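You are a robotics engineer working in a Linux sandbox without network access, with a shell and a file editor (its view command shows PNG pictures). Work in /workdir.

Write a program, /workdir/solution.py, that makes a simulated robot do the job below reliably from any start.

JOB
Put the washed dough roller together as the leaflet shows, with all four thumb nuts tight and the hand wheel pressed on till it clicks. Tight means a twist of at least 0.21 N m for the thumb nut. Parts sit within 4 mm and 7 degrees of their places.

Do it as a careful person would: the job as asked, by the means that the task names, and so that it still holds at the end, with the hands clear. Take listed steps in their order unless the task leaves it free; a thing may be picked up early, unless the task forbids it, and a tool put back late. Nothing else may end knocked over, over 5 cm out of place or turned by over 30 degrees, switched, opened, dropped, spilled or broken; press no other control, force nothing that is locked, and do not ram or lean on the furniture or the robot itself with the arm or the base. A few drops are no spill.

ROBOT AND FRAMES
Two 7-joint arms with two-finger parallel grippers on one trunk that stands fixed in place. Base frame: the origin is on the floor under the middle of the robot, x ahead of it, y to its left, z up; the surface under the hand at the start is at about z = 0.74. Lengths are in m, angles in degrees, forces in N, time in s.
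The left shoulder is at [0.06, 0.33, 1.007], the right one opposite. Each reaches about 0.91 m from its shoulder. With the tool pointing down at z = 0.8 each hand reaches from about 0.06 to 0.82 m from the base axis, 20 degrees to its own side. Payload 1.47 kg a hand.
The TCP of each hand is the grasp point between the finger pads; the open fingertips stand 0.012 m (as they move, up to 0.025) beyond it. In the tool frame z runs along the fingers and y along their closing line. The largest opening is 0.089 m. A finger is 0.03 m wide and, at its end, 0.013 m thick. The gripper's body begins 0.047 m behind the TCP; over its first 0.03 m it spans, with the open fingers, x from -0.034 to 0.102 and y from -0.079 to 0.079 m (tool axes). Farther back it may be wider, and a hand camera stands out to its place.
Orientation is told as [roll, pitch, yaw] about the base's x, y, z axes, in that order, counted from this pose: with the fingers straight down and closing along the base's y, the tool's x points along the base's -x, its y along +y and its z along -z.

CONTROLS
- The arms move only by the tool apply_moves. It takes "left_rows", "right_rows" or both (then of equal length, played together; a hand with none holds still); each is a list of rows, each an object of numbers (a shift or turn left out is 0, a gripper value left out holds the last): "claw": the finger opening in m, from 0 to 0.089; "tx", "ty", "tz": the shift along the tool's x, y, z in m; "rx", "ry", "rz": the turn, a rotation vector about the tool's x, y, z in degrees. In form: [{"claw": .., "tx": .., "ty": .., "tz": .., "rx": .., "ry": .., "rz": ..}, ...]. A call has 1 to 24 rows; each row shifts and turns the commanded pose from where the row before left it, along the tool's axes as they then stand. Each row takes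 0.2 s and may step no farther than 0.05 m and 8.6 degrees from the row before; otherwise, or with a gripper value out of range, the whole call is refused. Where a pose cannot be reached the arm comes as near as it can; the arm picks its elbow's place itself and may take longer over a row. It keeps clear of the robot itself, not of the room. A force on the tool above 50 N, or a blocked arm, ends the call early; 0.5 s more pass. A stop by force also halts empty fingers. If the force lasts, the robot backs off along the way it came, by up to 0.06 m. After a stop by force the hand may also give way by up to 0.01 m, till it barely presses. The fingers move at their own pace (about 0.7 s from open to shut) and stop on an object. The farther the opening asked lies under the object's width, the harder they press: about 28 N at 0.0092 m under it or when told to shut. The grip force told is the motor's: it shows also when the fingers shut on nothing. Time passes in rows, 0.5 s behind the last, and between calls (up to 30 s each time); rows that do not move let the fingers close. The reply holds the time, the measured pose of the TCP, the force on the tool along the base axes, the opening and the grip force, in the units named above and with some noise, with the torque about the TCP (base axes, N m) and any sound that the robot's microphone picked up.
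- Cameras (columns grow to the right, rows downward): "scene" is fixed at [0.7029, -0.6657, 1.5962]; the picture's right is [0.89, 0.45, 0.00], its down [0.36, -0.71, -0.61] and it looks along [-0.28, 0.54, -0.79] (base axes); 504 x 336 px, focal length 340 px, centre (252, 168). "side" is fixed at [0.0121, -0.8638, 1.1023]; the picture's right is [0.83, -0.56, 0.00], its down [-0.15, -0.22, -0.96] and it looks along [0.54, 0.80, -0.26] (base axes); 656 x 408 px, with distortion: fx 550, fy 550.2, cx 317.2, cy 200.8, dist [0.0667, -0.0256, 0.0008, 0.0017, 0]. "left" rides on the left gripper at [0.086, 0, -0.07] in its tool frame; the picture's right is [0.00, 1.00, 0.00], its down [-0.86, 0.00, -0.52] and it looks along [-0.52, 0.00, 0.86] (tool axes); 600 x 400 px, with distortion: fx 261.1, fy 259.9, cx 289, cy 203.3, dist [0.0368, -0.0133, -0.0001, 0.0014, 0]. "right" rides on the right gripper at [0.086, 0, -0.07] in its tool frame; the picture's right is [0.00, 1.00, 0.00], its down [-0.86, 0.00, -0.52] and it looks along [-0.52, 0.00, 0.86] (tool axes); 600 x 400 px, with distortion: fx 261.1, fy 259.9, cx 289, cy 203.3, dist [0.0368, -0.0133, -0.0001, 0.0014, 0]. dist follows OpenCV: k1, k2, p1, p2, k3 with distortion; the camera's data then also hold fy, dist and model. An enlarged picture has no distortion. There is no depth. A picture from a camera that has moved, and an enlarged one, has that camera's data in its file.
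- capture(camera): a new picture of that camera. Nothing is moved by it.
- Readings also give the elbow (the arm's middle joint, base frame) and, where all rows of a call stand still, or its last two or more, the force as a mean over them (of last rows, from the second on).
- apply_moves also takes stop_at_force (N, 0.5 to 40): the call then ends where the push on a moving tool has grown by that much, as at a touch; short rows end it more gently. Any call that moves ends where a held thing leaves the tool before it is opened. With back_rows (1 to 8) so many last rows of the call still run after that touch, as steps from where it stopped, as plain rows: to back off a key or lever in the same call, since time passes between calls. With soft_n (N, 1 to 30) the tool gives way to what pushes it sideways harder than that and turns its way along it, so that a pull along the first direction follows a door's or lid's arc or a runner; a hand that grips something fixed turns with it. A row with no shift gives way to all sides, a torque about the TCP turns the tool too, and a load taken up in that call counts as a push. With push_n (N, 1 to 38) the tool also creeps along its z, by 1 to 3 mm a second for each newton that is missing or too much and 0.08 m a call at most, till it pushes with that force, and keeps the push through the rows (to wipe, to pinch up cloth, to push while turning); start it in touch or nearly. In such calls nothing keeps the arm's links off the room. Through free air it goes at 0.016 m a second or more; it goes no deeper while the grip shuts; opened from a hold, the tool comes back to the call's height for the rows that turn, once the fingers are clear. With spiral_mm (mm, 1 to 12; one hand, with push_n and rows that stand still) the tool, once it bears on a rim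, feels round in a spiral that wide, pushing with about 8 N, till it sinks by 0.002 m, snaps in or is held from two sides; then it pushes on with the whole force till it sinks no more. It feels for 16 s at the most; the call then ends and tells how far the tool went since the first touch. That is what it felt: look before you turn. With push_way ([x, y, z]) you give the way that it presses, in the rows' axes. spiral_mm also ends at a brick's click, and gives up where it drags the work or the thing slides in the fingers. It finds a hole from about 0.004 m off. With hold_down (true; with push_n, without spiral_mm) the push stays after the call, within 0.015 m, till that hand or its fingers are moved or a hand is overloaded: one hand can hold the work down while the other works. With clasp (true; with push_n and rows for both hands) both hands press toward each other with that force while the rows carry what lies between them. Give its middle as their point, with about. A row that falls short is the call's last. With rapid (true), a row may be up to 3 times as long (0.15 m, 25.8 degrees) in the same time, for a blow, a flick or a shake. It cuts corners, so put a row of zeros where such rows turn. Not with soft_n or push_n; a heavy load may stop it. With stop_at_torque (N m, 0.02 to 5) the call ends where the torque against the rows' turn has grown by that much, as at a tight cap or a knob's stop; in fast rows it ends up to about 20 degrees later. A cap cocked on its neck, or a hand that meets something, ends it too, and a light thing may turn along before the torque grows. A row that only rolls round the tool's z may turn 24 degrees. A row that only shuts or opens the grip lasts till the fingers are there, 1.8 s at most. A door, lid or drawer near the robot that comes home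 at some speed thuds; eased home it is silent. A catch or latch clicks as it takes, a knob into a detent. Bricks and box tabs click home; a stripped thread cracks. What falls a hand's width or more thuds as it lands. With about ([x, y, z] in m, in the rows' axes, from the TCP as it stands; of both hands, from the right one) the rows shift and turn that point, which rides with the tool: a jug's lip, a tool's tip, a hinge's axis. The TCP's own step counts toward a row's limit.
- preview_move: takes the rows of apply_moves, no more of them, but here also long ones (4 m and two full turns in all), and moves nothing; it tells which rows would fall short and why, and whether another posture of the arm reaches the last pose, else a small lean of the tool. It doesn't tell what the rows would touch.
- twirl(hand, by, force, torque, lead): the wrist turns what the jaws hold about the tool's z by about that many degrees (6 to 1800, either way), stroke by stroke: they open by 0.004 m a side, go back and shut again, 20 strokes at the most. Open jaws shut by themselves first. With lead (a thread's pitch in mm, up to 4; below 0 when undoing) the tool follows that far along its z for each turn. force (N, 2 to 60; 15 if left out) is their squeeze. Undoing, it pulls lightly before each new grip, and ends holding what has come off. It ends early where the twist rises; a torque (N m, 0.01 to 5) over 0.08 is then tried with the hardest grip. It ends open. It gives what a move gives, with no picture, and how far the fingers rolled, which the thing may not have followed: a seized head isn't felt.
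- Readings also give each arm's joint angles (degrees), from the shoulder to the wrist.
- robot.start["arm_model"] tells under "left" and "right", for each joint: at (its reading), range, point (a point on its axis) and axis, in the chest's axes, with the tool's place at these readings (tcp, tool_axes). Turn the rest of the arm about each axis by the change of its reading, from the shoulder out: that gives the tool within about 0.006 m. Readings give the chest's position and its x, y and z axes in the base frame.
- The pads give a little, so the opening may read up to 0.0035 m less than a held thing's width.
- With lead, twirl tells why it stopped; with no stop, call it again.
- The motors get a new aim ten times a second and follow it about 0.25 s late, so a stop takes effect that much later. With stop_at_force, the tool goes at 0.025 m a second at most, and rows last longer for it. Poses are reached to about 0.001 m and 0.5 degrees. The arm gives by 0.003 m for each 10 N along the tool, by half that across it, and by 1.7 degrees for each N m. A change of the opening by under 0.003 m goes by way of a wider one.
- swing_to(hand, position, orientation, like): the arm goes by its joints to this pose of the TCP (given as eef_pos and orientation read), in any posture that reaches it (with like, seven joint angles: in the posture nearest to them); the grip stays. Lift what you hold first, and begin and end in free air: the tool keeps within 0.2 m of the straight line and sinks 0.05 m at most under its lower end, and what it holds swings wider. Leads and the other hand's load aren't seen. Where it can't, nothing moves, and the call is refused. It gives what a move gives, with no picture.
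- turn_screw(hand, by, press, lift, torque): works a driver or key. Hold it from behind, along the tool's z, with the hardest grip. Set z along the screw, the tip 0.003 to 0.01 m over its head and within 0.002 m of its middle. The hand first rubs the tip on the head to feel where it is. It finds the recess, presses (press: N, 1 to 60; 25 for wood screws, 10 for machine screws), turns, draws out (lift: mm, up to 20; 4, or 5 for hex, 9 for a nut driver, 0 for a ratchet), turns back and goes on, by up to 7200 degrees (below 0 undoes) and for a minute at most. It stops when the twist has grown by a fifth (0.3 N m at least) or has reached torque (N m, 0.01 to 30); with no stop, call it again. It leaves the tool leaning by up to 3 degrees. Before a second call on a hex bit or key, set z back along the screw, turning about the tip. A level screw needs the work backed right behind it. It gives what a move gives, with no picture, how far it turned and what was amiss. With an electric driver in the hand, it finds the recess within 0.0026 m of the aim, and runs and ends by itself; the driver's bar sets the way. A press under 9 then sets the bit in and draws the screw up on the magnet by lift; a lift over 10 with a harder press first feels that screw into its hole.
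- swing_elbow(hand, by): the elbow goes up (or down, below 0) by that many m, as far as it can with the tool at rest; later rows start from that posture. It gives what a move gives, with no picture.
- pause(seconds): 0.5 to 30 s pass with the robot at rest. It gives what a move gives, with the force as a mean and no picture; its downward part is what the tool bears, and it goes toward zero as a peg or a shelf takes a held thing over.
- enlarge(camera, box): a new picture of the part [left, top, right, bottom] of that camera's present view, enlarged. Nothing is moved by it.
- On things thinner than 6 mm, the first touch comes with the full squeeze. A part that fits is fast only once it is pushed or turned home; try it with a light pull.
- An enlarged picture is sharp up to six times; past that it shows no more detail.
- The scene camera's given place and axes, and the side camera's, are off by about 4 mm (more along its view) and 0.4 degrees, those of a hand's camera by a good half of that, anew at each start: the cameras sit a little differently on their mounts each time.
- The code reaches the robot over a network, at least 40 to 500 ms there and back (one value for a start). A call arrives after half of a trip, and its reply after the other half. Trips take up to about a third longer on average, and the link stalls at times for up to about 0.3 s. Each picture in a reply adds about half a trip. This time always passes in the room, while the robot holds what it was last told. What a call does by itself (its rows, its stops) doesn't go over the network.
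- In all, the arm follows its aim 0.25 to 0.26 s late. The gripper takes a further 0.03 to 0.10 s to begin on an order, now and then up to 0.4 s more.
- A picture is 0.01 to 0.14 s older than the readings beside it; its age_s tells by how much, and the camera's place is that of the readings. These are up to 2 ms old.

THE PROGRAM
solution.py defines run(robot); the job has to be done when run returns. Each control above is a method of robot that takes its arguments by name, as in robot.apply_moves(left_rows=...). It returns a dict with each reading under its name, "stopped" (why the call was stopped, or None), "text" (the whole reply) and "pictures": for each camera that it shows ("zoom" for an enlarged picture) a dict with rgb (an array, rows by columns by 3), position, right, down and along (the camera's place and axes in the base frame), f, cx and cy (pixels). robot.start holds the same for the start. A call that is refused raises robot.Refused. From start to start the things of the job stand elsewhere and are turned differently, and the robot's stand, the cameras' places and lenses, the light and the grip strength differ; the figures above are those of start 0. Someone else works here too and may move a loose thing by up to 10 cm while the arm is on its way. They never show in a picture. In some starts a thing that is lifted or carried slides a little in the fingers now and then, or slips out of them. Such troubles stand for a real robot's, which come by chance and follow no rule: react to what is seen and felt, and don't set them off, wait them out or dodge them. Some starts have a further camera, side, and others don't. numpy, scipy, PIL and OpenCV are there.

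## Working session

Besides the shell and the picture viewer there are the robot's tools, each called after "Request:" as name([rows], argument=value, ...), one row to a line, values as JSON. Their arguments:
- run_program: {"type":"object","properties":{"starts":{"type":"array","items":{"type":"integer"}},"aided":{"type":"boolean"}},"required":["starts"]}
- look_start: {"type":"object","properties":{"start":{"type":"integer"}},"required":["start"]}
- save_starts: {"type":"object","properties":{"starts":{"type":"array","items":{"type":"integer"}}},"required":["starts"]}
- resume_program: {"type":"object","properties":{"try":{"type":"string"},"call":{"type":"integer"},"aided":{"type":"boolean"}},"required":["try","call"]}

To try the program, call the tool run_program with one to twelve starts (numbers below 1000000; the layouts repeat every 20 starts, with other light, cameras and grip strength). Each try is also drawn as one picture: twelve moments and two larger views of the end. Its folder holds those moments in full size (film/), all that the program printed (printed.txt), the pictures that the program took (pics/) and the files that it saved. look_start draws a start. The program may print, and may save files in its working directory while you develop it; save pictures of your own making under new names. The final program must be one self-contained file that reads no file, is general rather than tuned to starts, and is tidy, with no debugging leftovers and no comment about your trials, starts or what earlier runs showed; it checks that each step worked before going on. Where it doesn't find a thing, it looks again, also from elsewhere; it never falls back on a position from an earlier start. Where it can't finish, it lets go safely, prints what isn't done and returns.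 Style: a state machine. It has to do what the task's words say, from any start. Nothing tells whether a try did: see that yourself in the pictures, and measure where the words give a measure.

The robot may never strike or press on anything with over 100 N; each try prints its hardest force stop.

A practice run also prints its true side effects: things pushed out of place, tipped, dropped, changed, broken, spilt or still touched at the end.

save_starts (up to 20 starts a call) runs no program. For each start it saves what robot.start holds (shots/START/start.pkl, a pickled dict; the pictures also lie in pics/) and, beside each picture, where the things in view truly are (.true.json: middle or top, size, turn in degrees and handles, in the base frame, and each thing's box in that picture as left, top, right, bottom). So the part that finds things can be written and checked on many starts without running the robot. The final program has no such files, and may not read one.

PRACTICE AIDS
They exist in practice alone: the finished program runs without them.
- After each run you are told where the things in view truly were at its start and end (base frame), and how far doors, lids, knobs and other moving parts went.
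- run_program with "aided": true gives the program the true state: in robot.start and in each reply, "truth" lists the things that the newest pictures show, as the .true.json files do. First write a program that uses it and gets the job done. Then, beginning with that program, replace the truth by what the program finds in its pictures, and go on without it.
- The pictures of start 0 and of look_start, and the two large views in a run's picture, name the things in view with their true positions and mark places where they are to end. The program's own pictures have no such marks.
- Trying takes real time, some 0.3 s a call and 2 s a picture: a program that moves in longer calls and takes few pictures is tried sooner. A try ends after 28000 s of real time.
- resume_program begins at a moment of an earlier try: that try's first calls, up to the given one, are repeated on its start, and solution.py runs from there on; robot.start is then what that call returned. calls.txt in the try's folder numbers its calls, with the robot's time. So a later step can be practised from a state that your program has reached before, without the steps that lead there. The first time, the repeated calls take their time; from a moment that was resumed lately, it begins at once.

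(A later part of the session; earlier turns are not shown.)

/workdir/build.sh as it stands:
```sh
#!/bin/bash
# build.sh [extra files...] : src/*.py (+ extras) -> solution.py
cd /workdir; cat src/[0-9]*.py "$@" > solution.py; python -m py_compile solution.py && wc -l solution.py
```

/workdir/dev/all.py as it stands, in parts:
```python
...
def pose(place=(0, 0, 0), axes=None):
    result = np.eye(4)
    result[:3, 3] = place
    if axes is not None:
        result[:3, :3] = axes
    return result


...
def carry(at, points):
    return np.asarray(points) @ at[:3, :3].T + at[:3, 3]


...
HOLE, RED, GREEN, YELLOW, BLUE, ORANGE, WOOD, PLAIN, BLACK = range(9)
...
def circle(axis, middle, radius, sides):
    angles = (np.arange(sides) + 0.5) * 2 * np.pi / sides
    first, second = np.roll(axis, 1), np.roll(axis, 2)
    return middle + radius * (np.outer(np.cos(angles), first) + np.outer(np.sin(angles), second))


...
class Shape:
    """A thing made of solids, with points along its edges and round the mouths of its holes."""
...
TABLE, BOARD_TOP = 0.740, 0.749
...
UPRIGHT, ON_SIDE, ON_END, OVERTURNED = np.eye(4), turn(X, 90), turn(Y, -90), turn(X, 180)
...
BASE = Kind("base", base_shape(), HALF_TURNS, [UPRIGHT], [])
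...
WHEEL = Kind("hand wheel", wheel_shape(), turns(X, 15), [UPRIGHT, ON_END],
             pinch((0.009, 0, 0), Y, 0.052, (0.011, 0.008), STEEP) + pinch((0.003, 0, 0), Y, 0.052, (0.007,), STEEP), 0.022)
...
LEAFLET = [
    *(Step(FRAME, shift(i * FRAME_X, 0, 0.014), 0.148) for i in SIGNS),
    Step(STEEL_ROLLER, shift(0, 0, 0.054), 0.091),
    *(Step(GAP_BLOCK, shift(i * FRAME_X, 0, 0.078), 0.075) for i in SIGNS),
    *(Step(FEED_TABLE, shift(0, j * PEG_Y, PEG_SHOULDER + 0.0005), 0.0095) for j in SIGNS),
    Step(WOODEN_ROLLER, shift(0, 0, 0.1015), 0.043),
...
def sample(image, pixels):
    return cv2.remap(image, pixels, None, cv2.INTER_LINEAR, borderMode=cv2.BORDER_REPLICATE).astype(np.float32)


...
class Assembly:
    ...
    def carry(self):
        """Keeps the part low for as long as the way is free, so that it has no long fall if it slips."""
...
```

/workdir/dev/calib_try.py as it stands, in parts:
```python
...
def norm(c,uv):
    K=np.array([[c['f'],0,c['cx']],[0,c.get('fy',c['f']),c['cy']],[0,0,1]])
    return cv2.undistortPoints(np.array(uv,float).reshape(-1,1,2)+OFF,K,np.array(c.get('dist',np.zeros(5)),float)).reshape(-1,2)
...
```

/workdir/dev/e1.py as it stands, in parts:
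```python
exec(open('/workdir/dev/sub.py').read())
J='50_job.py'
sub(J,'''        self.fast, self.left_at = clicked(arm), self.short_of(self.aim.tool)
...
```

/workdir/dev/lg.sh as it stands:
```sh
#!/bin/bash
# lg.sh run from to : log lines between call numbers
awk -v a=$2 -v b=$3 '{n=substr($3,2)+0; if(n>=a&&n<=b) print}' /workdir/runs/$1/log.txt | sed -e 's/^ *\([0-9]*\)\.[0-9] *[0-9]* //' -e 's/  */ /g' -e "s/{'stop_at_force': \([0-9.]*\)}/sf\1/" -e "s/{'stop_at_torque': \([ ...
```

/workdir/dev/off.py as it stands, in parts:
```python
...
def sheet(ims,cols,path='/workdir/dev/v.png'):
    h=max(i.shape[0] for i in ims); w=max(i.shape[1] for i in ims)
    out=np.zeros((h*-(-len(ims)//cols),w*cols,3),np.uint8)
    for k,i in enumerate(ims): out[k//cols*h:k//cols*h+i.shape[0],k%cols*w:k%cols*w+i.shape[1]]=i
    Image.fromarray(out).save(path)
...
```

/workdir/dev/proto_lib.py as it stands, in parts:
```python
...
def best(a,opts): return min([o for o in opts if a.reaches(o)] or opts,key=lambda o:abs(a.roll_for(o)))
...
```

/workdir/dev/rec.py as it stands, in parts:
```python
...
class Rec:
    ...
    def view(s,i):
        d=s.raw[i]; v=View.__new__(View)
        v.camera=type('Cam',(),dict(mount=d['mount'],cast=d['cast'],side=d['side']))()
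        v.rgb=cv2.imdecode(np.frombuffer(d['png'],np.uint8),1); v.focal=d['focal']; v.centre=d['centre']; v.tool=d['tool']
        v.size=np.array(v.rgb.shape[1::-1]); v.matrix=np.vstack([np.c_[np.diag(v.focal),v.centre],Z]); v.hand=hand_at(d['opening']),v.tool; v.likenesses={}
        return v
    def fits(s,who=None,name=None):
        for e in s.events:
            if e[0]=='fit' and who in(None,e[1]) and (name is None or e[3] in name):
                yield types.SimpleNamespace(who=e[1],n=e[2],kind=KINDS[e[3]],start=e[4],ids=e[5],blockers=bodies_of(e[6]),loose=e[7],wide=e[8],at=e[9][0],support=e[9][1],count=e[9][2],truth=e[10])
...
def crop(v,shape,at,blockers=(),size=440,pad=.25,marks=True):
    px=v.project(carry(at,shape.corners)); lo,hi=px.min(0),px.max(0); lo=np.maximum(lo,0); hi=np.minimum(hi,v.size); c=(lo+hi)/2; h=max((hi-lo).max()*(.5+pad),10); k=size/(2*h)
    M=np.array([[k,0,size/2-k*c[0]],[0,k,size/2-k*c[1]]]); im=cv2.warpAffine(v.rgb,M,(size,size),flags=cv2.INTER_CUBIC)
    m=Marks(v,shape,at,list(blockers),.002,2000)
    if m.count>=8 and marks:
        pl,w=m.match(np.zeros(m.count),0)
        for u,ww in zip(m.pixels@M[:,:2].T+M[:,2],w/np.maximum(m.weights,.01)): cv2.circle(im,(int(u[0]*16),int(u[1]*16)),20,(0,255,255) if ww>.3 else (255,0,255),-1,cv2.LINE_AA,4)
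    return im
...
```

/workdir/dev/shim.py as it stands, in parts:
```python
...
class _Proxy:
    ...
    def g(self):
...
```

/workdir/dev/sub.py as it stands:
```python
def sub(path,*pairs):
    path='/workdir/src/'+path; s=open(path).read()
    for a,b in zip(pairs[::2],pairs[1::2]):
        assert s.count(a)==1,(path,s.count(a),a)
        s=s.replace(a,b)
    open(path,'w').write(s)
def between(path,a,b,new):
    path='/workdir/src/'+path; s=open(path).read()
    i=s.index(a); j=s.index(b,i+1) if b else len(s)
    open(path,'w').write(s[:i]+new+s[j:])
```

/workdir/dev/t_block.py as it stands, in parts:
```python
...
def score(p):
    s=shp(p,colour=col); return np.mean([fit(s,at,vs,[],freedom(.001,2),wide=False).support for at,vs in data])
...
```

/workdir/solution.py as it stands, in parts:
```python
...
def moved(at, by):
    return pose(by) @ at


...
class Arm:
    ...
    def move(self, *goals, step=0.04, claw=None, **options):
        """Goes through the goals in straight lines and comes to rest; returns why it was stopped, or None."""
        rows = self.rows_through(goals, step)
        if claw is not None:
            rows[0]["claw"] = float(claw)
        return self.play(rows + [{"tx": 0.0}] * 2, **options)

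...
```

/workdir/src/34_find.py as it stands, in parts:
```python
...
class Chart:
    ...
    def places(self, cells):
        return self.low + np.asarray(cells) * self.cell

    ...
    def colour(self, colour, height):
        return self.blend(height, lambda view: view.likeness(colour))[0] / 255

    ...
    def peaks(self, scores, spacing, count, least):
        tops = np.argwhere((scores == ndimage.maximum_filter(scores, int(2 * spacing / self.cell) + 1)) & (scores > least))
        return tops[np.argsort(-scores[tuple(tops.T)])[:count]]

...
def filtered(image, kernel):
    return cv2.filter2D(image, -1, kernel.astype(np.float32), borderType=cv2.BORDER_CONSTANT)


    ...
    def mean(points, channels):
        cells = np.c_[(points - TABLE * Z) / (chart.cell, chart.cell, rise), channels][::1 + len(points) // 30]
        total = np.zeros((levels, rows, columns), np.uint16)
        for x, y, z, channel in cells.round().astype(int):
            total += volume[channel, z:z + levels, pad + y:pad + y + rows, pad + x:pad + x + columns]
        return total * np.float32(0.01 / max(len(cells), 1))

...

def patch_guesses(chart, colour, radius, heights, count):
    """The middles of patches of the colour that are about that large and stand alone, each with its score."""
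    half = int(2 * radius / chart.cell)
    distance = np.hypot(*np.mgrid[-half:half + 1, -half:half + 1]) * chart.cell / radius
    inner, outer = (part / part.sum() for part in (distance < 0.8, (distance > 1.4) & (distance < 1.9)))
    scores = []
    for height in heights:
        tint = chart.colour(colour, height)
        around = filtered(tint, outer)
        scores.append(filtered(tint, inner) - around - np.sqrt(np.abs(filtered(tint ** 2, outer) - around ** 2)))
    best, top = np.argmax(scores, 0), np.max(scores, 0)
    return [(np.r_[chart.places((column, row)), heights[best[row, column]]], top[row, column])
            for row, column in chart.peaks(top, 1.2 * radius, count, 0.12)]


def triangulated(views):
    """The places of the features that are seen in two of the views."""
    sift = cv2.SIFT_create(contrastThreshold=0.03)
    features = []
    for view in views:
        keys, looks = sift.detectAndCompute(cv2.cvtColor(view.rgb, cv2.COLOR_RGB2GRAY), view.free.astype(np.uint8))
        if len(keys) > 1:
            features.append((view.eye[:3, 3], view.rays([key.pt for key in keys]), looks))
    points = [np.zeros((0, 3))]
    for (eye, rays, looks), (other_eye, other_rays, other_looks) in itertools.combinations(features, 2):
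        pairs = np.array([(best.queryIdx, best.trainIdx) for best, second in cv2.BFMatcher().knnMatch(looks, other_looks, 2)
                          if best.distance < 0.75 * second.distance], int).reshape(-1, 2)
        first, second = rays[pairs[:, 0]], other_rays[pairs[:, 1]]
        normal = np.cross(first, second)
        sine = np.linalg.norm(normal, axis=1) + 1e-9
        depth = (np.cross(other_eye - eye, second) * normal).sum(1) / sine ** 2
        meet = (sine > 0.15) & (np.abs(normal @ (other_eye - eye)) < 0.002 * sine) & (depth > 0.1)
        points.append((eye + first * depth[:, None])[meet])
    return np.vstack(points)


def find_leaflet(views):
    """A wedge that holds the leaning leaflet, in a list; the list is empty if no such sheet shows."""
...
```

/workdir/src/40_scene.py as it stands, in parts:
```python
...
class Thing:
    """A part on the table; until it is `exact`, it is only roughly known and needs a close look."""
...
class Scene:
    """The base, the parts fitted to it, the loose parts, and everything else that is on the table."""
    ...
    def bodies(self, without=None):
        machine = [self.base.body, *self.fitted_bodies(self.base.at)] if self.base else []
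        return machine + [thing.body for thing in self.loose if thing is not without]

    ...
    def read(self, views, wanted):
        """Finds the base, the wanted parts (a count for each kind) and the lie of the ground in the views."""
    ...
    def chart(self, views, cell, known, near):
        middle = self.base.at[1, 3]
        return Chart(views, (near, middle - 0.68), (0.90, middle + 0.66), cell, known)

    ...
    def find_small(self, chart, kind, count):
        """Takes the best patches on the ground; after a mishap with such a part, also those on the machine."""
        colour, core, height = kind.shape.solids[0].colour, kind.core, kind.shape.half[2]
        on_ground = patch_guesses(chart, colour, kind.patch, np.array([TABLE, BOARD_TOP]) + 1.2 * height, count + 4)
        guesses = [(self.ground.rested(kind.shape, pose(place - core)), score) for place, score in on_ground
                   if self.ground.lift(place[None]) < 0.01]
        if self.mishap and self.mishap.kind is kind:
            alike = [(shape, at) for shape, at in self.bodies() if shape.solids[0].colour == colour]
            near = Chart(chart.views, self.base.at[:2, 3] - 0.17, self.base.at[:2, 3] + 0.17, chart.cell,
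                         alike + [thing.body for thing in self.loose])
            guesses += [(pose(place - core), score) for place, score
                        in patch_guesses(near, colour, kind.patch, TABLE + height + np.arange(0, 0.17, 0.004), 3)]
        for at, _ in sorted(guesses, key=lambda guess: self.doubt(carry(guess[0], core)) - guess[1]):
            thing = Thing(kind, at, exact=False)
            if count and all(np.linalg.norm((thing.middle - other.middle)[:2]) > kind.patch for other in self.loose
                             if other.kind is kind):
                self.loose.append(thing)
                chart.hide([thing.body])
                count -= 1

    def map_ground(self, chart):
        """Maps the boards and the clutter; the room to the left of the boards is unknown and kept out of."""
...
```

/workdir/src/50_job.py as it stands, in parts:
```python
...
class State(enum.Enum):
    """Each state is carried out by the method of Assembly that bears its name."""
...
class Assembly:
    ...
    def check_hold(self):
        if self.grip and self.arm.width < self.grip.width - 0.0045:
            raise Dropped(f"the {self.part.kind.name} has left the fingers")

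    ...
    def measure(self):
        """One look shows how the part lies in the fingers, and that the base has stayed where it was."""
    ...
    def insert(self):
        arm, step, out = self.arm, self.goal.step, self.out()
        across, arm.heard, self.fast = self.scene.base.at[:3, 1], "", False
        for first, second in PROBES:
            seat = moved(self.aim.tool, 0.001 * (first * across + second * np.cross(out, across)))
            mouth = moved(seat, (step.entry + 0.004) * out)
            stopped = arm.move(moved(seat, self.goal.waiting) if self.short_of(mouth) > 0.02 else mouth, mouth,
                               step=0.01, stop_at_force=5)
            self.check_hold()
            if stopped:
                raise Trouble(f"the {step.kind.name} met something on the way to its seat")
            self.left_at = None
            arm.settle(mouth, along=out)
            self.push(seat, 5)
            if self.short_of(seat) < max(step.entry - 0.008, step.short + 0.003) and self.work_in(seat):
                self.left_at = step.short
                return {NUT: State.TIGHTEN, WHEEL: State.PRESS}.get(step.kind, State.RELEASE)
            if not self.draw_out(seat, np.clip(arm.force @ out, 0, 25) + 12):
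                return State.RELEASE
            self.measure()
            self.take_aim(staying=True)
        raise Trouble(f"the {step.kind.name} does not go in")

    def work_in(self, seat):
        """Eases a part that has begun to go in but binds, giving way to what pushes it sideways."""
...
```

View /workdir/dev/v.png

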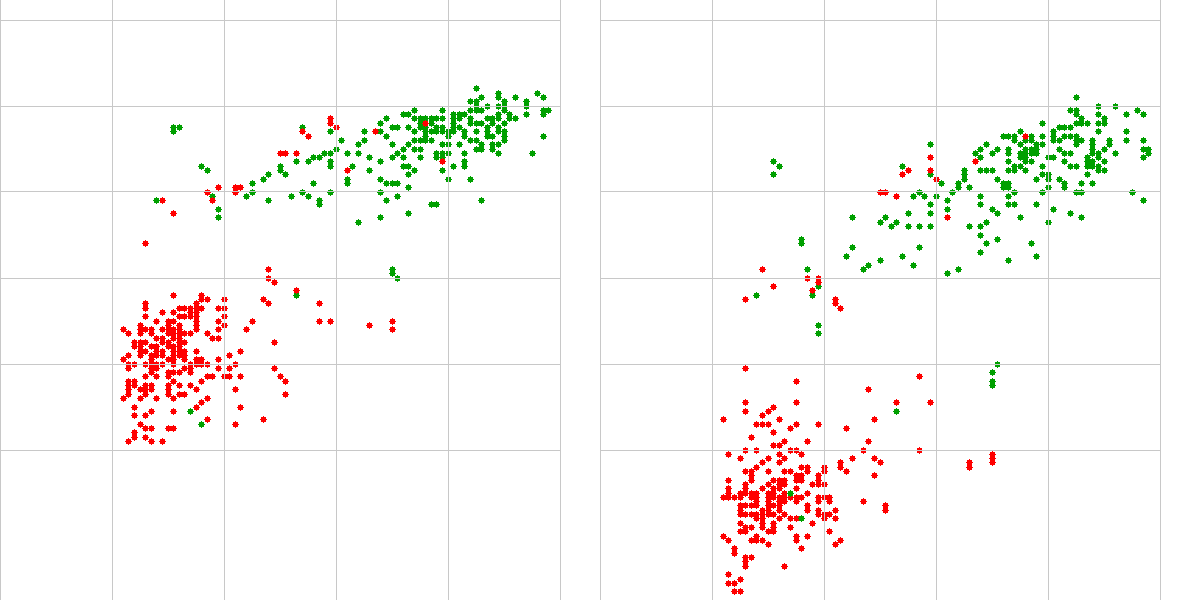

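```bash
cd /workdir && cat > /tmp/e.py <<'E'
exec(open('/workdir/dev/sub.py').read())
sub('34_find.py', '''    """The middles of patches of the colour that are about that large and stand alone, each with its score."""
''', '''    """The middles of patches of the colour that are about that large, each with its score.

    The score is high where a patch stands alone and, unlike a shadow, has an edge all round it.
    """
''', '''    best, top = np.argmax(scores, 0), np.max(scores, 0)
    return [(np.r_[chart.places((column, row)), heights[best[row, column]]], top[row, column])
            for row, column in chart.peaks(top, 1.2 * radius, count, 0.12)]
''', '''    best, top, guesses = np.argmax(scores, 0), np.max(scores, 0), []
    edges, outward = functools.lru_cache(chart.edges), circle(Z, 0 * Z, 1, 24)[:, :2]
    rings = np.linspace(0.5, 1.5, 13)[:, None, None] * outward * radius / chart.cell
    around = -np.c_[outward[:, 0] ** 2 - outward[:, 1] ** 2, 2 * outward.prod(1)]
    for row, column in chart.peaks(top, 1.2 * radius, count, 0.12):
        height = heights[best[row, column]]
        enclosed = (sample(edges(height), np.float32(rings + (column, row))) * around).sum(2).max(0).mean()
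        guesses.append((np.r_[chart.places((column, row)), height], (top[row, column] + enclosed) / 2))
    return guesses
''')
sub('40_scene.py', "1.2 * height, count + 4)", "1.2 * height, count + 9)")
E
python3 /tmp/e.py; cat > dev/t_n3.py <<'E'
"""re-run the small-part search on recorded surveys; compare with what was found then"""
import sys; a=sys.argv; sys.argv=a[:1]
exec(open('/workdir/dev/t_replan.py').read())
for run in a[1:]:
    r=Rec(run); ev=r.events; idx=[i for i,e in enumerate(ev) if e[0]=='survey']
    for k,i0 in enumerate(idx):
        e=ev[i0]
        try: g=[x for x in ev[i0:] if x[0]=='ground'][0]; l=[x for x in ev[i0:] if x[0]=='loose'][0]
        except IndexError: continue
        s=Scene(); s.front=g[2]
        s.base=Thing(BASE,e[4] if e[4] is not None else [f for f in r.fits('measure') if f.kind is BASE][0].start); s.fitted=[LEAFLET[i] for i in e[5]]; s.loose=[Thing(KINDS[n],x,y) for n,x,y in l[1] if not KINDS[n].patch]
        old=[Thing(KINDS[n],x,y) for n,x,y in l[1] if KINDS[n].patch]
        views=[r.view(i) for i in e[2]]; s.leaflet=find_leaflet(views); chart=s.chart(views,.002,s.bodies()+[(Shape([x]),UPRIGHT) for x in s.leaflet],s.front+.002); s.map_ground(chart)
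        for kind in sorted([KINDS[n] for n in e[3]],key=lambda k:-k.patch):
            if kind.patch:
                s.mishap=Thing(kind,UPRIGHT) if k and kind.name==list(e[3])[0] else None
                s.find_small(chart,kind,e[3][kind.name])
        new=[t for t in s.loose if t.kind.patch]
        def ver(t): return int(any(x[0]=='orient' and x[2]==t.kind.name and x[7][1]>.45 and np.linalg.norm((carry(x[7][0],t.kind.core)-t.middle)[:2])<.025 for x in ev[i0:]))
        def only(A,B): return [(t.kind.name,(t.middle*1000).astype(int).tolist(),ver(t)) for t in A if not any(u.kind is t.kind and np.linalg.norm(u.middle-t.middle)<.02 for u in B)]
        if only(old,new) or only(new,old): print(run,k,'OLD',only(old,new),'NEW',only(new,old),flush=True)
    print(run,len(idx),flush=True)
E
R=$(cd runs; ls -d 030* 029* 027*); A=$(echo "$R" | awk 'NR%2'); B=$(echo "$R" | awk 'NR%2==0')
(timeout 570 python3 dev/t_n3.py $A > dev/n2a.txt 2>&1 &); timeout 570 python3 dev/t_n3.py $B > dev/n2b.txt 2>&1; sleep 5; cat dev/n2?.txt
```

```text
027_start200 2
027_start202 4
027_start204 1 OLD [('hand wheel', [512, -350, 774], 1), ('thumb nut', [356, -420, 756], 1)] NEW [('hand wheel', [362, -414, 774], 0), ('thumb nut', [864, 227, 747], 0)]
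027_start204 2 OLD [('hand wheel', [514, -350, 774], 1), ('thumb nut', [356, -418, 756], 1)] NEW [('hand wheel', [358, -416, 774], 0), ('thumb nut', [510, -354, 756], 0)]
027_start204 3 OLD [('hand wheel', [514, -348, 774], 1), ('thumb nut', [356, -420, 756], 1)] NEW [('hand wheel', [362, -416, 774], 0), ('thumb nut', [516, -354, 756], 0)]
027_start204 4
027_start206 1
029_start228 6 OLD [('thumb nut', [309, 251, 831], 0)] NEW [('thumb nut', [272, -134, 747], 1)]
029_start228 10
029_start230 7 OLD [('thumb nut', [672, -63, 747], 1)] NEW [('thumb nut', [868, 16, 747], 0)]
029_start230 8 OLD [('thumb nut', [472, -504, 797], 0)] NEW [('thumb nut', [664, -65, 747], 1)]
029_start230 9 OLD [('thumb nut', [656, 48, 747], 0)] NEW [('thumb nut', [634, -170, 915], 0)]
029_start230 10 OLD [('thumb nut', [674, -64, 747], 1)] NEW [('thumb nut', [868, 16, 747], 0)]
029_start230 11 OLD [('thumb nut', [470, -504, 797], 0)] NEW [('thumb nut', [664, -66, 747], 1)]
029_start230 13 OLD [('thumb nut', [672, -64, 747], 1)] NEW [('thumb nut', [868, 16, 747], 0)]
029_start230 14 OLD [('thumb nut', [470, -504, 797], 0)] NEW [('thumb nut', [664, -66, 747], 1)]
029_start230 15 OLD [('thumb nut', [656, 48, 747], 0)] NEW [('thumb nut', [633, -170, 915], 0)]
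029_start230 16 OLD [('thumb nut', [672, -64, 747], 1)] NEW [('thumb nut', [870, 16, 747], 0)]
029_start230 17 OLD [('thumb nut', [665, -160, 891], 0)] NEW [('thumb nut', [664, -66, 747], 1)]
029_start230 18 OLD [('thumb nut', [415, -170, 803], 0)] NEW [('thumb nut', [633, -172, 915], 0)]
029_start230 19 OLD [('thumb nut', [674, -64, 747], 1)] NEW [('thumb nut', [868, 17, 747], 0)]
029_start230 20
029_start234 0 OLD [('hand wheel', [611, -200, 774], 0), ('thumb nut', [745, -178, 747], 1)] NEW [('hand wheel', [731, -174, 765], 0), ('thumb nut', [609, -200, 756], 0)]
029_start234 2 OLD [('gap block', [484, -28, 924], 0)] NEW [('gap block', [509, -134, 765], 1)]
029_start234 3 OLD [('hand wheel', [609, -198, 774], 0), ('thumb nut', [745, -178, 747], 1)] NEW [('hand wheel', [731, -174, 765], 0), ('thumb nut', [391, -190, 751], 0)]
029_start234 6 OLD [('hand wheel', [609, -199, 774], 0), ('thumb nut', [745, -179, 747], 1)] NEW [('hand wheel', [731, -174, 765], 0), ('thumb nut', [613, -204, 756], 0)]
029_start234 9 OLD [('hand wheel', [609, -199, 774], 0), ('thumb nut', [747, -177, 747], 1)] NEW [('hand wheel', [731, -175, 765], 0), ('thumb nut', [615, -205, 756], 0)]
029_start234 10 OLD [('thumb nut', [334, -27, 747], 0)] NEW [('thumb nut', [871, 208, 747], 0)]
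029_start234 12 OLD [('thumb nut', [412, 108, 855], 0)] NEW [('thumb nut', [423, -349, 797], 0)]
029_start234 13 OLD [('thumb nut', [336, 288, 747], 0)] NEW [('thumb nut', [871, 210, 747], 0)]
029_start234 14 OLD [('thumb nut', [887, 406, 747], 0)] NEW [('thumb nut', [423, -355, 797], 0)]
029_start234 15
030_start248 3
030_start250 4
030_start252 1
030_start254 0 OLD [('hand wheel', [611, -200, 774], 1), ('thumb nut', [745, -178, 747], 1)] NEW [('hand wheel', [727, -178, 765], 0), ('thumb nut', [607, -202, 756], 0)]
030_start254 2
027_start201 3
027_start203 2
027_start205 2
027_start207 1 OLD [('hand wheel', [621, -356, 774], 0), ('thumb nut', [373, -450, 797], 0)] NEW [('hand wheel', [563, -298, 774], 1), ('thumb nut', [623, -366, 756], 1)]
027_start207 3
029_start229 1 OLD [('thumb nut', [324, 53, 747], 0)] NEW [('thumb nut', [426, -356, 747], 1)]
029_start229 2 OLD [('thumb nut', [324, 53, 747], 0)] NEW [('thumb nut', [426, -358, 747], 1)]
029_start229 10
029_start231 2 OLD [('hand wheel', [554, -336, 774], 1), ('thumb nut', [444, -406, 756], 1)] NEW [('hand wheel', [446, -402, 774], 0), ('thumb nut', [556, -338, 756], 0)]
029_start231 3 OLD [('hand wheel', [552, -336, 774], 1), ('thumb nut', [358, -338, 756], 1)] NEW [('hand wheel', [364, -336, 774], 0), ('thumb nut', [552, -340, 756], 0)]
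029_start231 6 OLD [('hand wheel', [552, -336, 774], 1), ('thumb nut', [358, -338, 756], 1)] NEW [('hand wheel', [364, -336, 774], 0), ('thumb nut', [552, -340, 756], 0)]
029_start231 9
029_start235 0 OLD [('thumb nut', [650, -365, 747], 0)] NEW [('thumb nut', [360, -306, 747], 1)]
029_start235 1 OLD [('hand wheel', [512, -199, 774], 0), ('thumb nut', [652, -201, 747], 1)] NEW [('hand wheel', [650, -187, 765], 0), ('thumb nut', [460, -171, 756], 0)]
029_start235 3 OLD [('hand wheel', [512, -199, 774], 0), ('thumb nut', [654, -201, 747], 1), ('thumb nut', [650, -371, 747], 0)] NEW [('hand wheel', [646, -196, 765], 0), ('thumb nut', [306, -324, 747], 1), ('thumb nut', [458, -170, 756], 0)]
029_start235 6 OLD [('hand wheel', [512, -197, 774], 0), ('thumb nut', [654, -201, 747], 1), ('thumb nut', [650, -371, 747], 0)] NEW [('hand wheel', [646, -197, 765], 0), ('thumb nut', [360, -309, 747], 0), ('thumb nut', [458, -171, 756], 0)]
029_start235 7 OLD [('thumb nut', [422, 281, 747], 0)] NEW [('thumb nut', [458, -171, 756], 0)]
029_start235 8 OLD [('thumb nut', [260, 230, 747], 0)] NEW [('thumb nut', [358, -310, 747], 0)]
029_start235 9 OLD [('hand wheel', [512, -197, 774], 0), ('thumb nut', [654, -201, 747], 1)] NEW [('hand wheel', [646, -197, 765], 0), ('thumb nut', [360, -309, 747], 0)]
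029_start235 10 OLD [('thumb nut', [328, 124, 843], 0)] NEW [('thumb nut', [510, -205, 756], 0)]
029_start235 11 OLD [('thumb nut', [260, 230, 747], 0)] NEW [('thumb nut', [358, -311, 747], 0)]
029_start235 12 OLD [('hand wheel', [512, -197, 774], 0), ('thumb nut', [654, -201, 747], 1), ('thumb nut', [652, -371, 747], 0)] NEW [('hand wheel', [646, -197, 765], 0), ('thumb nut', [360, -309, 747], 0), ('thumb nut', [367, 164, 915], 0)]
029_start235 13 OLD [('thumb nut', [348, 76, 747], 1), ('thumb nut', [678, -27, 817], 0)] NEW [('thumb nut', [358, -311, 747], 0), ('thumb nut', [386, 44, 915], 0)]
029_start235 14 OLD [('thumb nut', [346, 72, 747], 1)] NEW [('thumb nut', [260, 228, 747], 0)]
029_start235 15 OLD [('thumb nut', [648, -365, 747], 0)] NEW [('thumb nut', [360, -309, 747], 0)]
029_start235 17
030_start249 4
030_start251 2
030_start253 2
030_start255 1
030_start257 1 OLD [('thumb nut', [397, -12, 747], 1)] NEW [('thumb nut', [879, 127, 747], 0)]
030_start257 2 OLD [('thumb nut', [533, 111, 747], 0)] NEW [('thumb nut', [611, -414, 747], 1)]
030_start257 3 OLD [('thumb nut', [885, 323, 968], 0)] NEW [('thumb nut', [609, -416, 747], 1)]
030_start257 4 OLD [('thumb nut', [609, -418, 747], 1)] NEW [('thumb nut', [809, 151, 747], 0)]
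030_start257 5
```

```bash
cd /workdir && cat > dev/t_c1.py <<'E'
exec(open('/workdir/dev/rec.py').read())
r=Rec(sys.argv[1]); ims=[]
for i in map(int,sys.argv[2:]):
    f=[f for f in r.fits() if i in f.ids and f.kind is not BASE][0]
    ims+=[crop(r.view(i),f.kind.shape,f.at,f.blockers,size=400,marks=m,pad=.4) for m in (0,1)]
sheet(ims,4)
E
python3 dev/t_c1.py 030_start251 97 98
```

```text
(no output)
```

```bash
cd /workdir && cat > /tmp/e.py <<'E'
exec(open('/workdir/dev/sub.py').read())
between('34_find.py', 'def patch_guesses(', 'def triangulated(', '''def patch_guesses(chart, kind, heights, count):
    """The middles of patches that have the part's colour and about its size, each with its score.

    The score is high where a patch stands alone and has, unlike a shadow, an edge all round it or the wheel's red handle.
    """
    radius, scores, guesses = kind.patch / chart.cell, [], []
    half = int(2 * radius)
    distance = np.hypot(*np.mgrid[-half:half + 1, -half:half + 1]) / radius
    inner, outer = (part / part.sum() for part in (distance < 0.8, (distance > 1.4) & (distance < 1.9)))
    for height in heights:
        tint = chart.colour(kind.shape.solids[0].colour, height)
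        around = filtered(tint, outer)
        scores.append(filtered(tint, inner) - around - np.sqrt(np.abs(filtered(tint ** 2, outer) - around ** 2)))
    best, top, outward = np.argmax(scores, 0), np.max(scores, 0), circle(Z, 0 * Z, 1, 24)[:, :2]
    rings = np.linspace(0.5, 1.5, 13)[:, None, None] * radius * outward
    along_rings = -np.c_[outward[:, 0] ** 2 - outward[:, 1] ** 2, 2 * outward.prod(1)]
    layer = functools.lru_cache(functools.partial(chart.colour, RED) if kind is WHEEL else chart.edges)
    for row, column in chart.peaks(top, 1.2 * kind.patch, count, 0.12):
        height = heights[best[row, column]]
        seen = sample(layer(height), np.float32(rings + (column, row)))
        sign = np.percentile(seen, 98) if kind is WHEEL else (seen * along_rings).sum(2).max(0).mean()
        guesses.append((np.r_[chart.places((column, row)), height], (top[row, column] + sign) / 2))
    return guesses


''')
sub('40_scene.py', "patch_guesses(chart, colour, kind.patch, np", "patch_guesses(chart, kind, np", """            guesses += [(pose(place - core), score) for place, score
                        in patch_guesses(near, colour, kind.patch, TABLE + height + np.arange(0, 0.17, 0.004), 3)]
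""", """            guesses += [(pose(place - core), score)
                        for place, score in patch_guesses(near, kind, TABLE + height + np.arange(0, 0.17, 0.004), 3)]
""")
E
python3 /tmp/e.py
sed -i 's/^    r=Rec(run); ev=r.events; idx=/    leaf=[]; r=Rec(run); ev=r.events; idx=/; s/s.leaflet=find_leaflet(views);/s.leaflet=leaf=find_leaflet(views) or leaf;/' dev/t_n3.py
R=$(cd runs; ls -d 030* 029* 027*); A=$(echo "$R" | awk 'NR%2'); B=$(echo "$R" | awk 'NR%2==0')
(timeout 570 python3 dev/t_n3.py $A > dev/n2a.txt 2>&1 &); timeout 570 python3 dev/t_n3.py $B > dev/n2b.txt 2>&1; sleep 15; cat dev/n2?.txt | grep -v "^[0-9_a-z]* [0-9]*$" | sed 's/thumb //g; s/hand //g' | cut -c1-200; grep -c "^[0-9_a-z]* [0-9]*$" dev/n2?.txt
```

```text
029_start228 6 OLD [('nut', [309, 251, 831], 0)] NEW [('nut', [272, -134, 747], 1)]
029_start230 6 OLD [('wheel', [658, -79, 765], 0), ('nut', [656, 48, 747], 0)] NEW [('wheel', [658, -350, 774], 1), ('nut', [660, -72, 747], 1)]
029_start230 8 OLD [('nut', [472, -504, 797], 0)] NEW [('nut', [664, -65, 747], 1)]
029_start230 9 OLD [('wheel', [658, -79, 765], 0), ('nut', [656, 48, 747], 0)] NEW [('wheel', [658, -350, 774], 0), ('nut', [660, -72, 747], 1)]
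029_start230 11 OLD [('nut', [470, -504, 797], 0)] NEW [('nut', [664, -66, 747], 1)]
029_start230 12 OLD [('wheel', [658, -79, 765], 0), ('nut', [633, -171, 915], 0)] NEW [('wheel', [658, -350, 774], 0), ('nut', [660, -72, 747], 1)]
029_start230 14 OLD [('nut', [470, -504, 797], 0)] NEW [('nut', [664, -66, 747], 1)]
029_start230 15 OLD [('wheel', [658, -79, 765], 0), ('nut', [656, 48, 747], 0)] NEW [('wheel', [658, -350, 774], 0), ('nut', [660, -72, 747], 1)]
029_start230 17 OLD [('nut', [665, -160, 891], 0)] NEW [('nut', [664, -66, 747], 1)]
029_start230 18 OLD [('wheel', [658, -80, 765], 0), ('nut', [415, -170, 803], 0)] NEW [('wheel', [658, -350, 774], 0), ('nut', [660, -72, 747], 1)]
029_start234 2 OLD [('gap block', [484, -28, 924], 0)] NEW [('gap block', [509, -134, 765], 1)]
029_start234 10 OLD [('nut', [334, -27, 747], 0)] NEW [('nut', [425, -349, 797], 0)]
029_start234 12 OLD [('nut', [412, 108, 855], 0)] NEW [('nut', [423, -349, 797], 0)]
029_start234 13 OLD [('nut', [336, 288, 747], 0)] NEW [('nut', [421, -353, 797], 0)]
029_start234 14 OLD [('nut', [887, 406, 747], 0)] NEW [('nut', [423, -355, 797], 0)]
027_start207 1 OLD [('wheel', [621, -356, 774], 0), ('nut', [373, -450, 797], 0)] NEW [('wheel', [563, -298, 774], 1), ('nut', [623, -366, 756], 1)]
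029_start229 1 OLD [('nut', [324, 53, 747], 0)] NEW [('nut', [426, -356, 747], 1)]
029_start229 2 OLD [('nut', [324, 53, 747], 0)] NEW [('nut', [426, -358, 747], 1)]
029_start235 0 OLD [('nut', [650, -365, 747], 0)] NEW [('nut', [360, -306, 747], 1)]
029_start235 3 OLD [('nut', [650, -371, 747], 0)] NEW [('nut', [306, -324, 747], 1)]
029_start235 4 OLD [('wheel', [650, -187, 765], 0), ('nut', [458, -171, 756], 0)] NEW [('wheel', [512, -197, 774], 0), ('nut', [652, -195, 747], 1)]
029_start235 6 OLD [('nut', [650, -371, 747], 0)] NEW [('nut', [360, -309, 747], 0)]
029_start235 7 OLD [('wheel', [650, -186, 765], 0), ('nut', [422, 281, 747], 0)] NEW [('wheel', [512, -197, 774], 0), ('nut', [652, -195, 747], 1)]
029_start235 8 OLD [('nut', [260, 230, 747], 0)] NEW [('nut', [358, -310, 747], 0)]
029_start235 9 OLD [('nut', [650, -371, 747], 0)] NEW [('nut', [360, -309, 747], 0)]
029_start235 10 OLD [('wheel', [650, -187, 765], 0), ('nut', [328, 124, 843], 0)] NEW [('wheel', [512, -199, 774], 0), ('nut', [652, -195, 747], 1)]
029_start235 11 OLD [('nut', [260, 230, 747], 0)] NEW [('nut', [358, -311, 747], 0)]
029_start235 12 OLD [('nut', [652, -371, 747], 0)] NEW [('nut', [360, -309, 747], 0)]
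029_start235 13 OLD [('nut', [348, 76, 747], 1), ('nut', [678, -27, 817], 0)] NEW [('nut', [358, -311, 747], 0), ('nut', [386, 44, 915], 0)]
029_start235 14 OLD [('nut', [346, 72, 747], 1)] NEW [('nut', [260, 228, 747], 0)]
029_start235 15 OLD [('nut', [648, -365, 747], 0)] NEW [('nut', [360, -309, 747], 0)]
030_start257 1 OLD [('nut', [397, -12, 747], 1)] NEW [('nut', [611, -418, 747], 1)]
030_start257 2 OLD [('nut', [533, 111, 747], 0)] NEW [('nut', [611, -414, 747], 1)]
030_start257 3 OLD [('nut', [885, 323, 968], 0)] NEW [('nut', [609, -416, 747], 1)]
dev/n2a.txt:12
dev/n2b.txt:12
```

```bash
cd /workdir && python3 dev/t_c1.py 030_start251 97 98
```

```text
(no output)
```

View /workdir/dev/v.png

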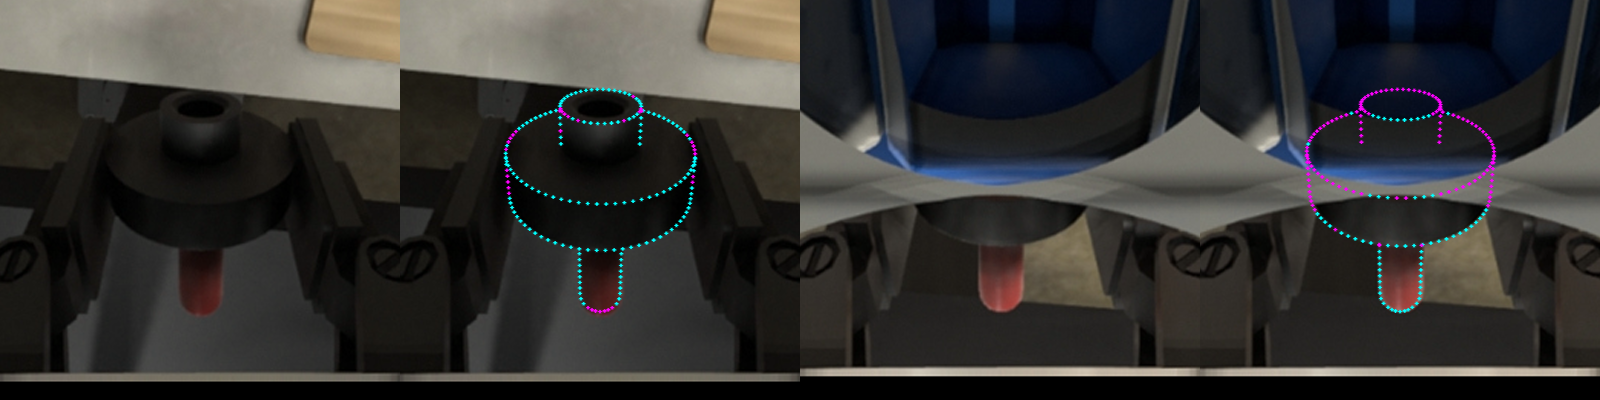

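```bash
cd /workdir && W=150 dev/lg.sh 030_start251 560 591 | sed 's/head pan.*\]//' | tail -28; for s in 248 249 250 252 253 254 255 256 257; do echo $s $(awk '/INSERT hand wheel/{f=1} /PRESS hand wheel/{f=0} f' runs/030_start$s/log.txt | grep -c "fit measure hand") $(grep -A1 "PLAN hand wheel" runs/030_start$s/log.txt | grep "plan " | tail -1 | cut -c22-110) $(awk '/INSERT hand wheel/{f=1} f' runs/030_start$s/log.txt | sed -n 2p | grep -o " o\[[^]]*\]"); done
```

```text
#572 fit measure hand wheel v[112] sup 0.62 n 193 d[0.1 0.2 -0.3] r[-0.3 -0.1 -0.7] 
#572 fit measure base v[112] sup 0.70 n 47 d[-0.2 0.3 -0. ] r[0. 0. -0.] 
#572 fit measure base v[112] sup 0.71 n 47 d[-0.2 0.3 -0. ] r[0. 0. -0.] 
#572 INSERT hand wheel
#573 r 19r sf5 p[362. -54.4 809.3] o(-0.1 10.1 -173.7) F[0.1 0.1 -0.3] w52.0  
#574 r 3r p[361.9 -55.7 808.9] o(-0.1 10.1 -173.2) F[0.2 -0. -0.3] w52.0  
#575 r 11r sf5 p[380. -52.9 808.8] o(-0.1 9.7 -173.5) F[-1.1 0.2 -3. ] w52.0  
#575 PRESS hand wheel
#576 r 3r p[381. -52. 809.1] o(-0.1 9.7 -173.5) F[-0.8 0. -3.2] w52.0  
#577 r 3r p[381.7 -52.2 809. ] o(-0.1 9.7 -173.5) F[-0.9 0. -3.3] w52.0  
#578 r 3r p[382.8 -52.4 809.2] o(-0.1 9.7 -173.5) F[-1.1 -0.1 -3.1] w52.0  
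#579 r 3r p[384.2 -51.7 808.8] o(-0.1 9.8 -173.6) F[-0.4 -1.1 -1.6] w52.0  
#580 r 3r p[384.5 -51.8 809. ] o(-0.1 9.7 -173.5) F[-1.5 -0.5 -2. ] w52.0  
#581 r 3r p[384.6 -51.8 809. ] o(-0.1 9.7 -173.5) F[-2.4 -0.3 -2.4] w52.0  
#582 r 3r p[385.8 -52.2 808.5] o(-0.1 9.7 -173.6) F[-3.8 -1.1 -1.3] w52.0  heard: snap KEY heard
#583 r 3r p[385.8 -52.2 808.5] o(-0.1 9.7 -173.6) F[-3.5 -0.7 -1.5] w52.0  
#584 r 3r p[385.8 -52.1 808.5] o(0. 9.6 -173.6) F[-7.6 -1.6 -0.5] w52.0  
#584 RELEASE hand wheel
#585 r 1r p[385.9 -52. 808.7] o(0. 9.6 -173.6) F[0. 0.2 -0.2] w60.9  
#586 r 11r p[387.6 -51.4 954.1] o(-0.1 9.9 -173.6) F[-0.2 0.2 0.3] w60.9  
#586 CHECK hand wheel
#587 r swing p[311.3 -36.9 1004.6] o(0.2 0.1 -139.7) F[0. -0.1 -1. ] w60.9  
#589 r swing p[338.4 -178.7 982.9] o(0.1 0.1 179.8) F[0.1 1. -0.3] w60.9  
#590 fit check hand wheel v[113, 114] sup 0.63 n 354 d[1.3 0.2 0.1] r[-0.4 0.7 -0.3] 
#590 fit check hand wheel v[113, 114] sup 0.63 n 355 d[1.3 0.2 0.1] r[-0.8 0.7 -0.3] 
#590 CHOOSE hand wheel
#590 FINISH hand wheel
#591 r swing p[239.6 -500.4 1080.7] o(-0.1 -0.3 108. ) F[0.2 -0.6 0.3] w60.9  
248 0 plan right cost 1.7 grip p[ 5.7 0. 15.1] z[-0.2 0. -1. ] w0.052 open 0.070 pick 0.4 g o[ 0. 9.8 -131.4]
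249 0 plan right cost 1.7 grip p[ 5.7 0. 15.1] z[-0.2 0. -1. ] w0.052 open 0.070 pick 0.4 g o[ 0. 10.8 -90. ]
250 0 plan right cost 1.8 grip p[ 5.7 0. 15.1] z[-0.2 0. -1. ] w0.052 open 0.070 pick 0.5 g o[ 0.3 10.5 -90.5]
252 0 plan right cost 1.7 grip p[ 5.7 0. 15.1] z[-0.2 0. -1. ] w0.052 open 0.070 pick 0.4 g o[ 0.1 10.2 -156.3]
253 0 plan right cost 1.7 grip p[12.9 0. 10.6] z[-0.3 0. -0.9] w0.052 open 0.070 pick 0.7 g o[ -0.1 -18.1 167.4]
254 0 plan right cost 1.7 grip p[ 5.7 0. 15.1] z[-0.2 0. -1. ] w0.052 open 0.070 pick 0.4 g o[ 0. 9.5 177.8]
255 0 plan right cost 2.0 grip p[ 5.7 0. 15.1] z[-0.2 0. -1. ] w0.052 open 0.070 pick 0.4 g o[ -0.1 9.5 -157.4]
256 0 plan right cost 1.7 grip p[ 5.7 0. 15.1] z[-0.2 0. -1. ] w0.052 open 0.070 pick 0.4 g o[ 0.2 10.1 178.2]
257 0 plan right cost 1.8 grip p[ 5.7 0. 15.1] z[-0.2 0. -1. ] w0.052 open 0.070 pick 0.4 g o[ -0.3 9.8 -75.6]
```

```bash
cd /workdir && cat > /tmp/e.py <<'E'
exec(open('/workdir/dev/sub.py').read())
sub('50_job.py', """                return State.RELEASE
            self.measure()
""", """                return State.RELEASE
            if step.kind is WHEEL:  # low down, the machine hides it from the camera
                arm.move(moved(arm.now, self.goal.waiting[2] * Z), step=0.02)
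                self.check_hold()
            self.measure()
""")
E
python3 /tmp/e.py
./build.sh dev/shim.py && python3 -c "import ast;ast.parse(open('solution.py').read())" && cp -r src dev/src_031
```

```text
2363 solution.py
```

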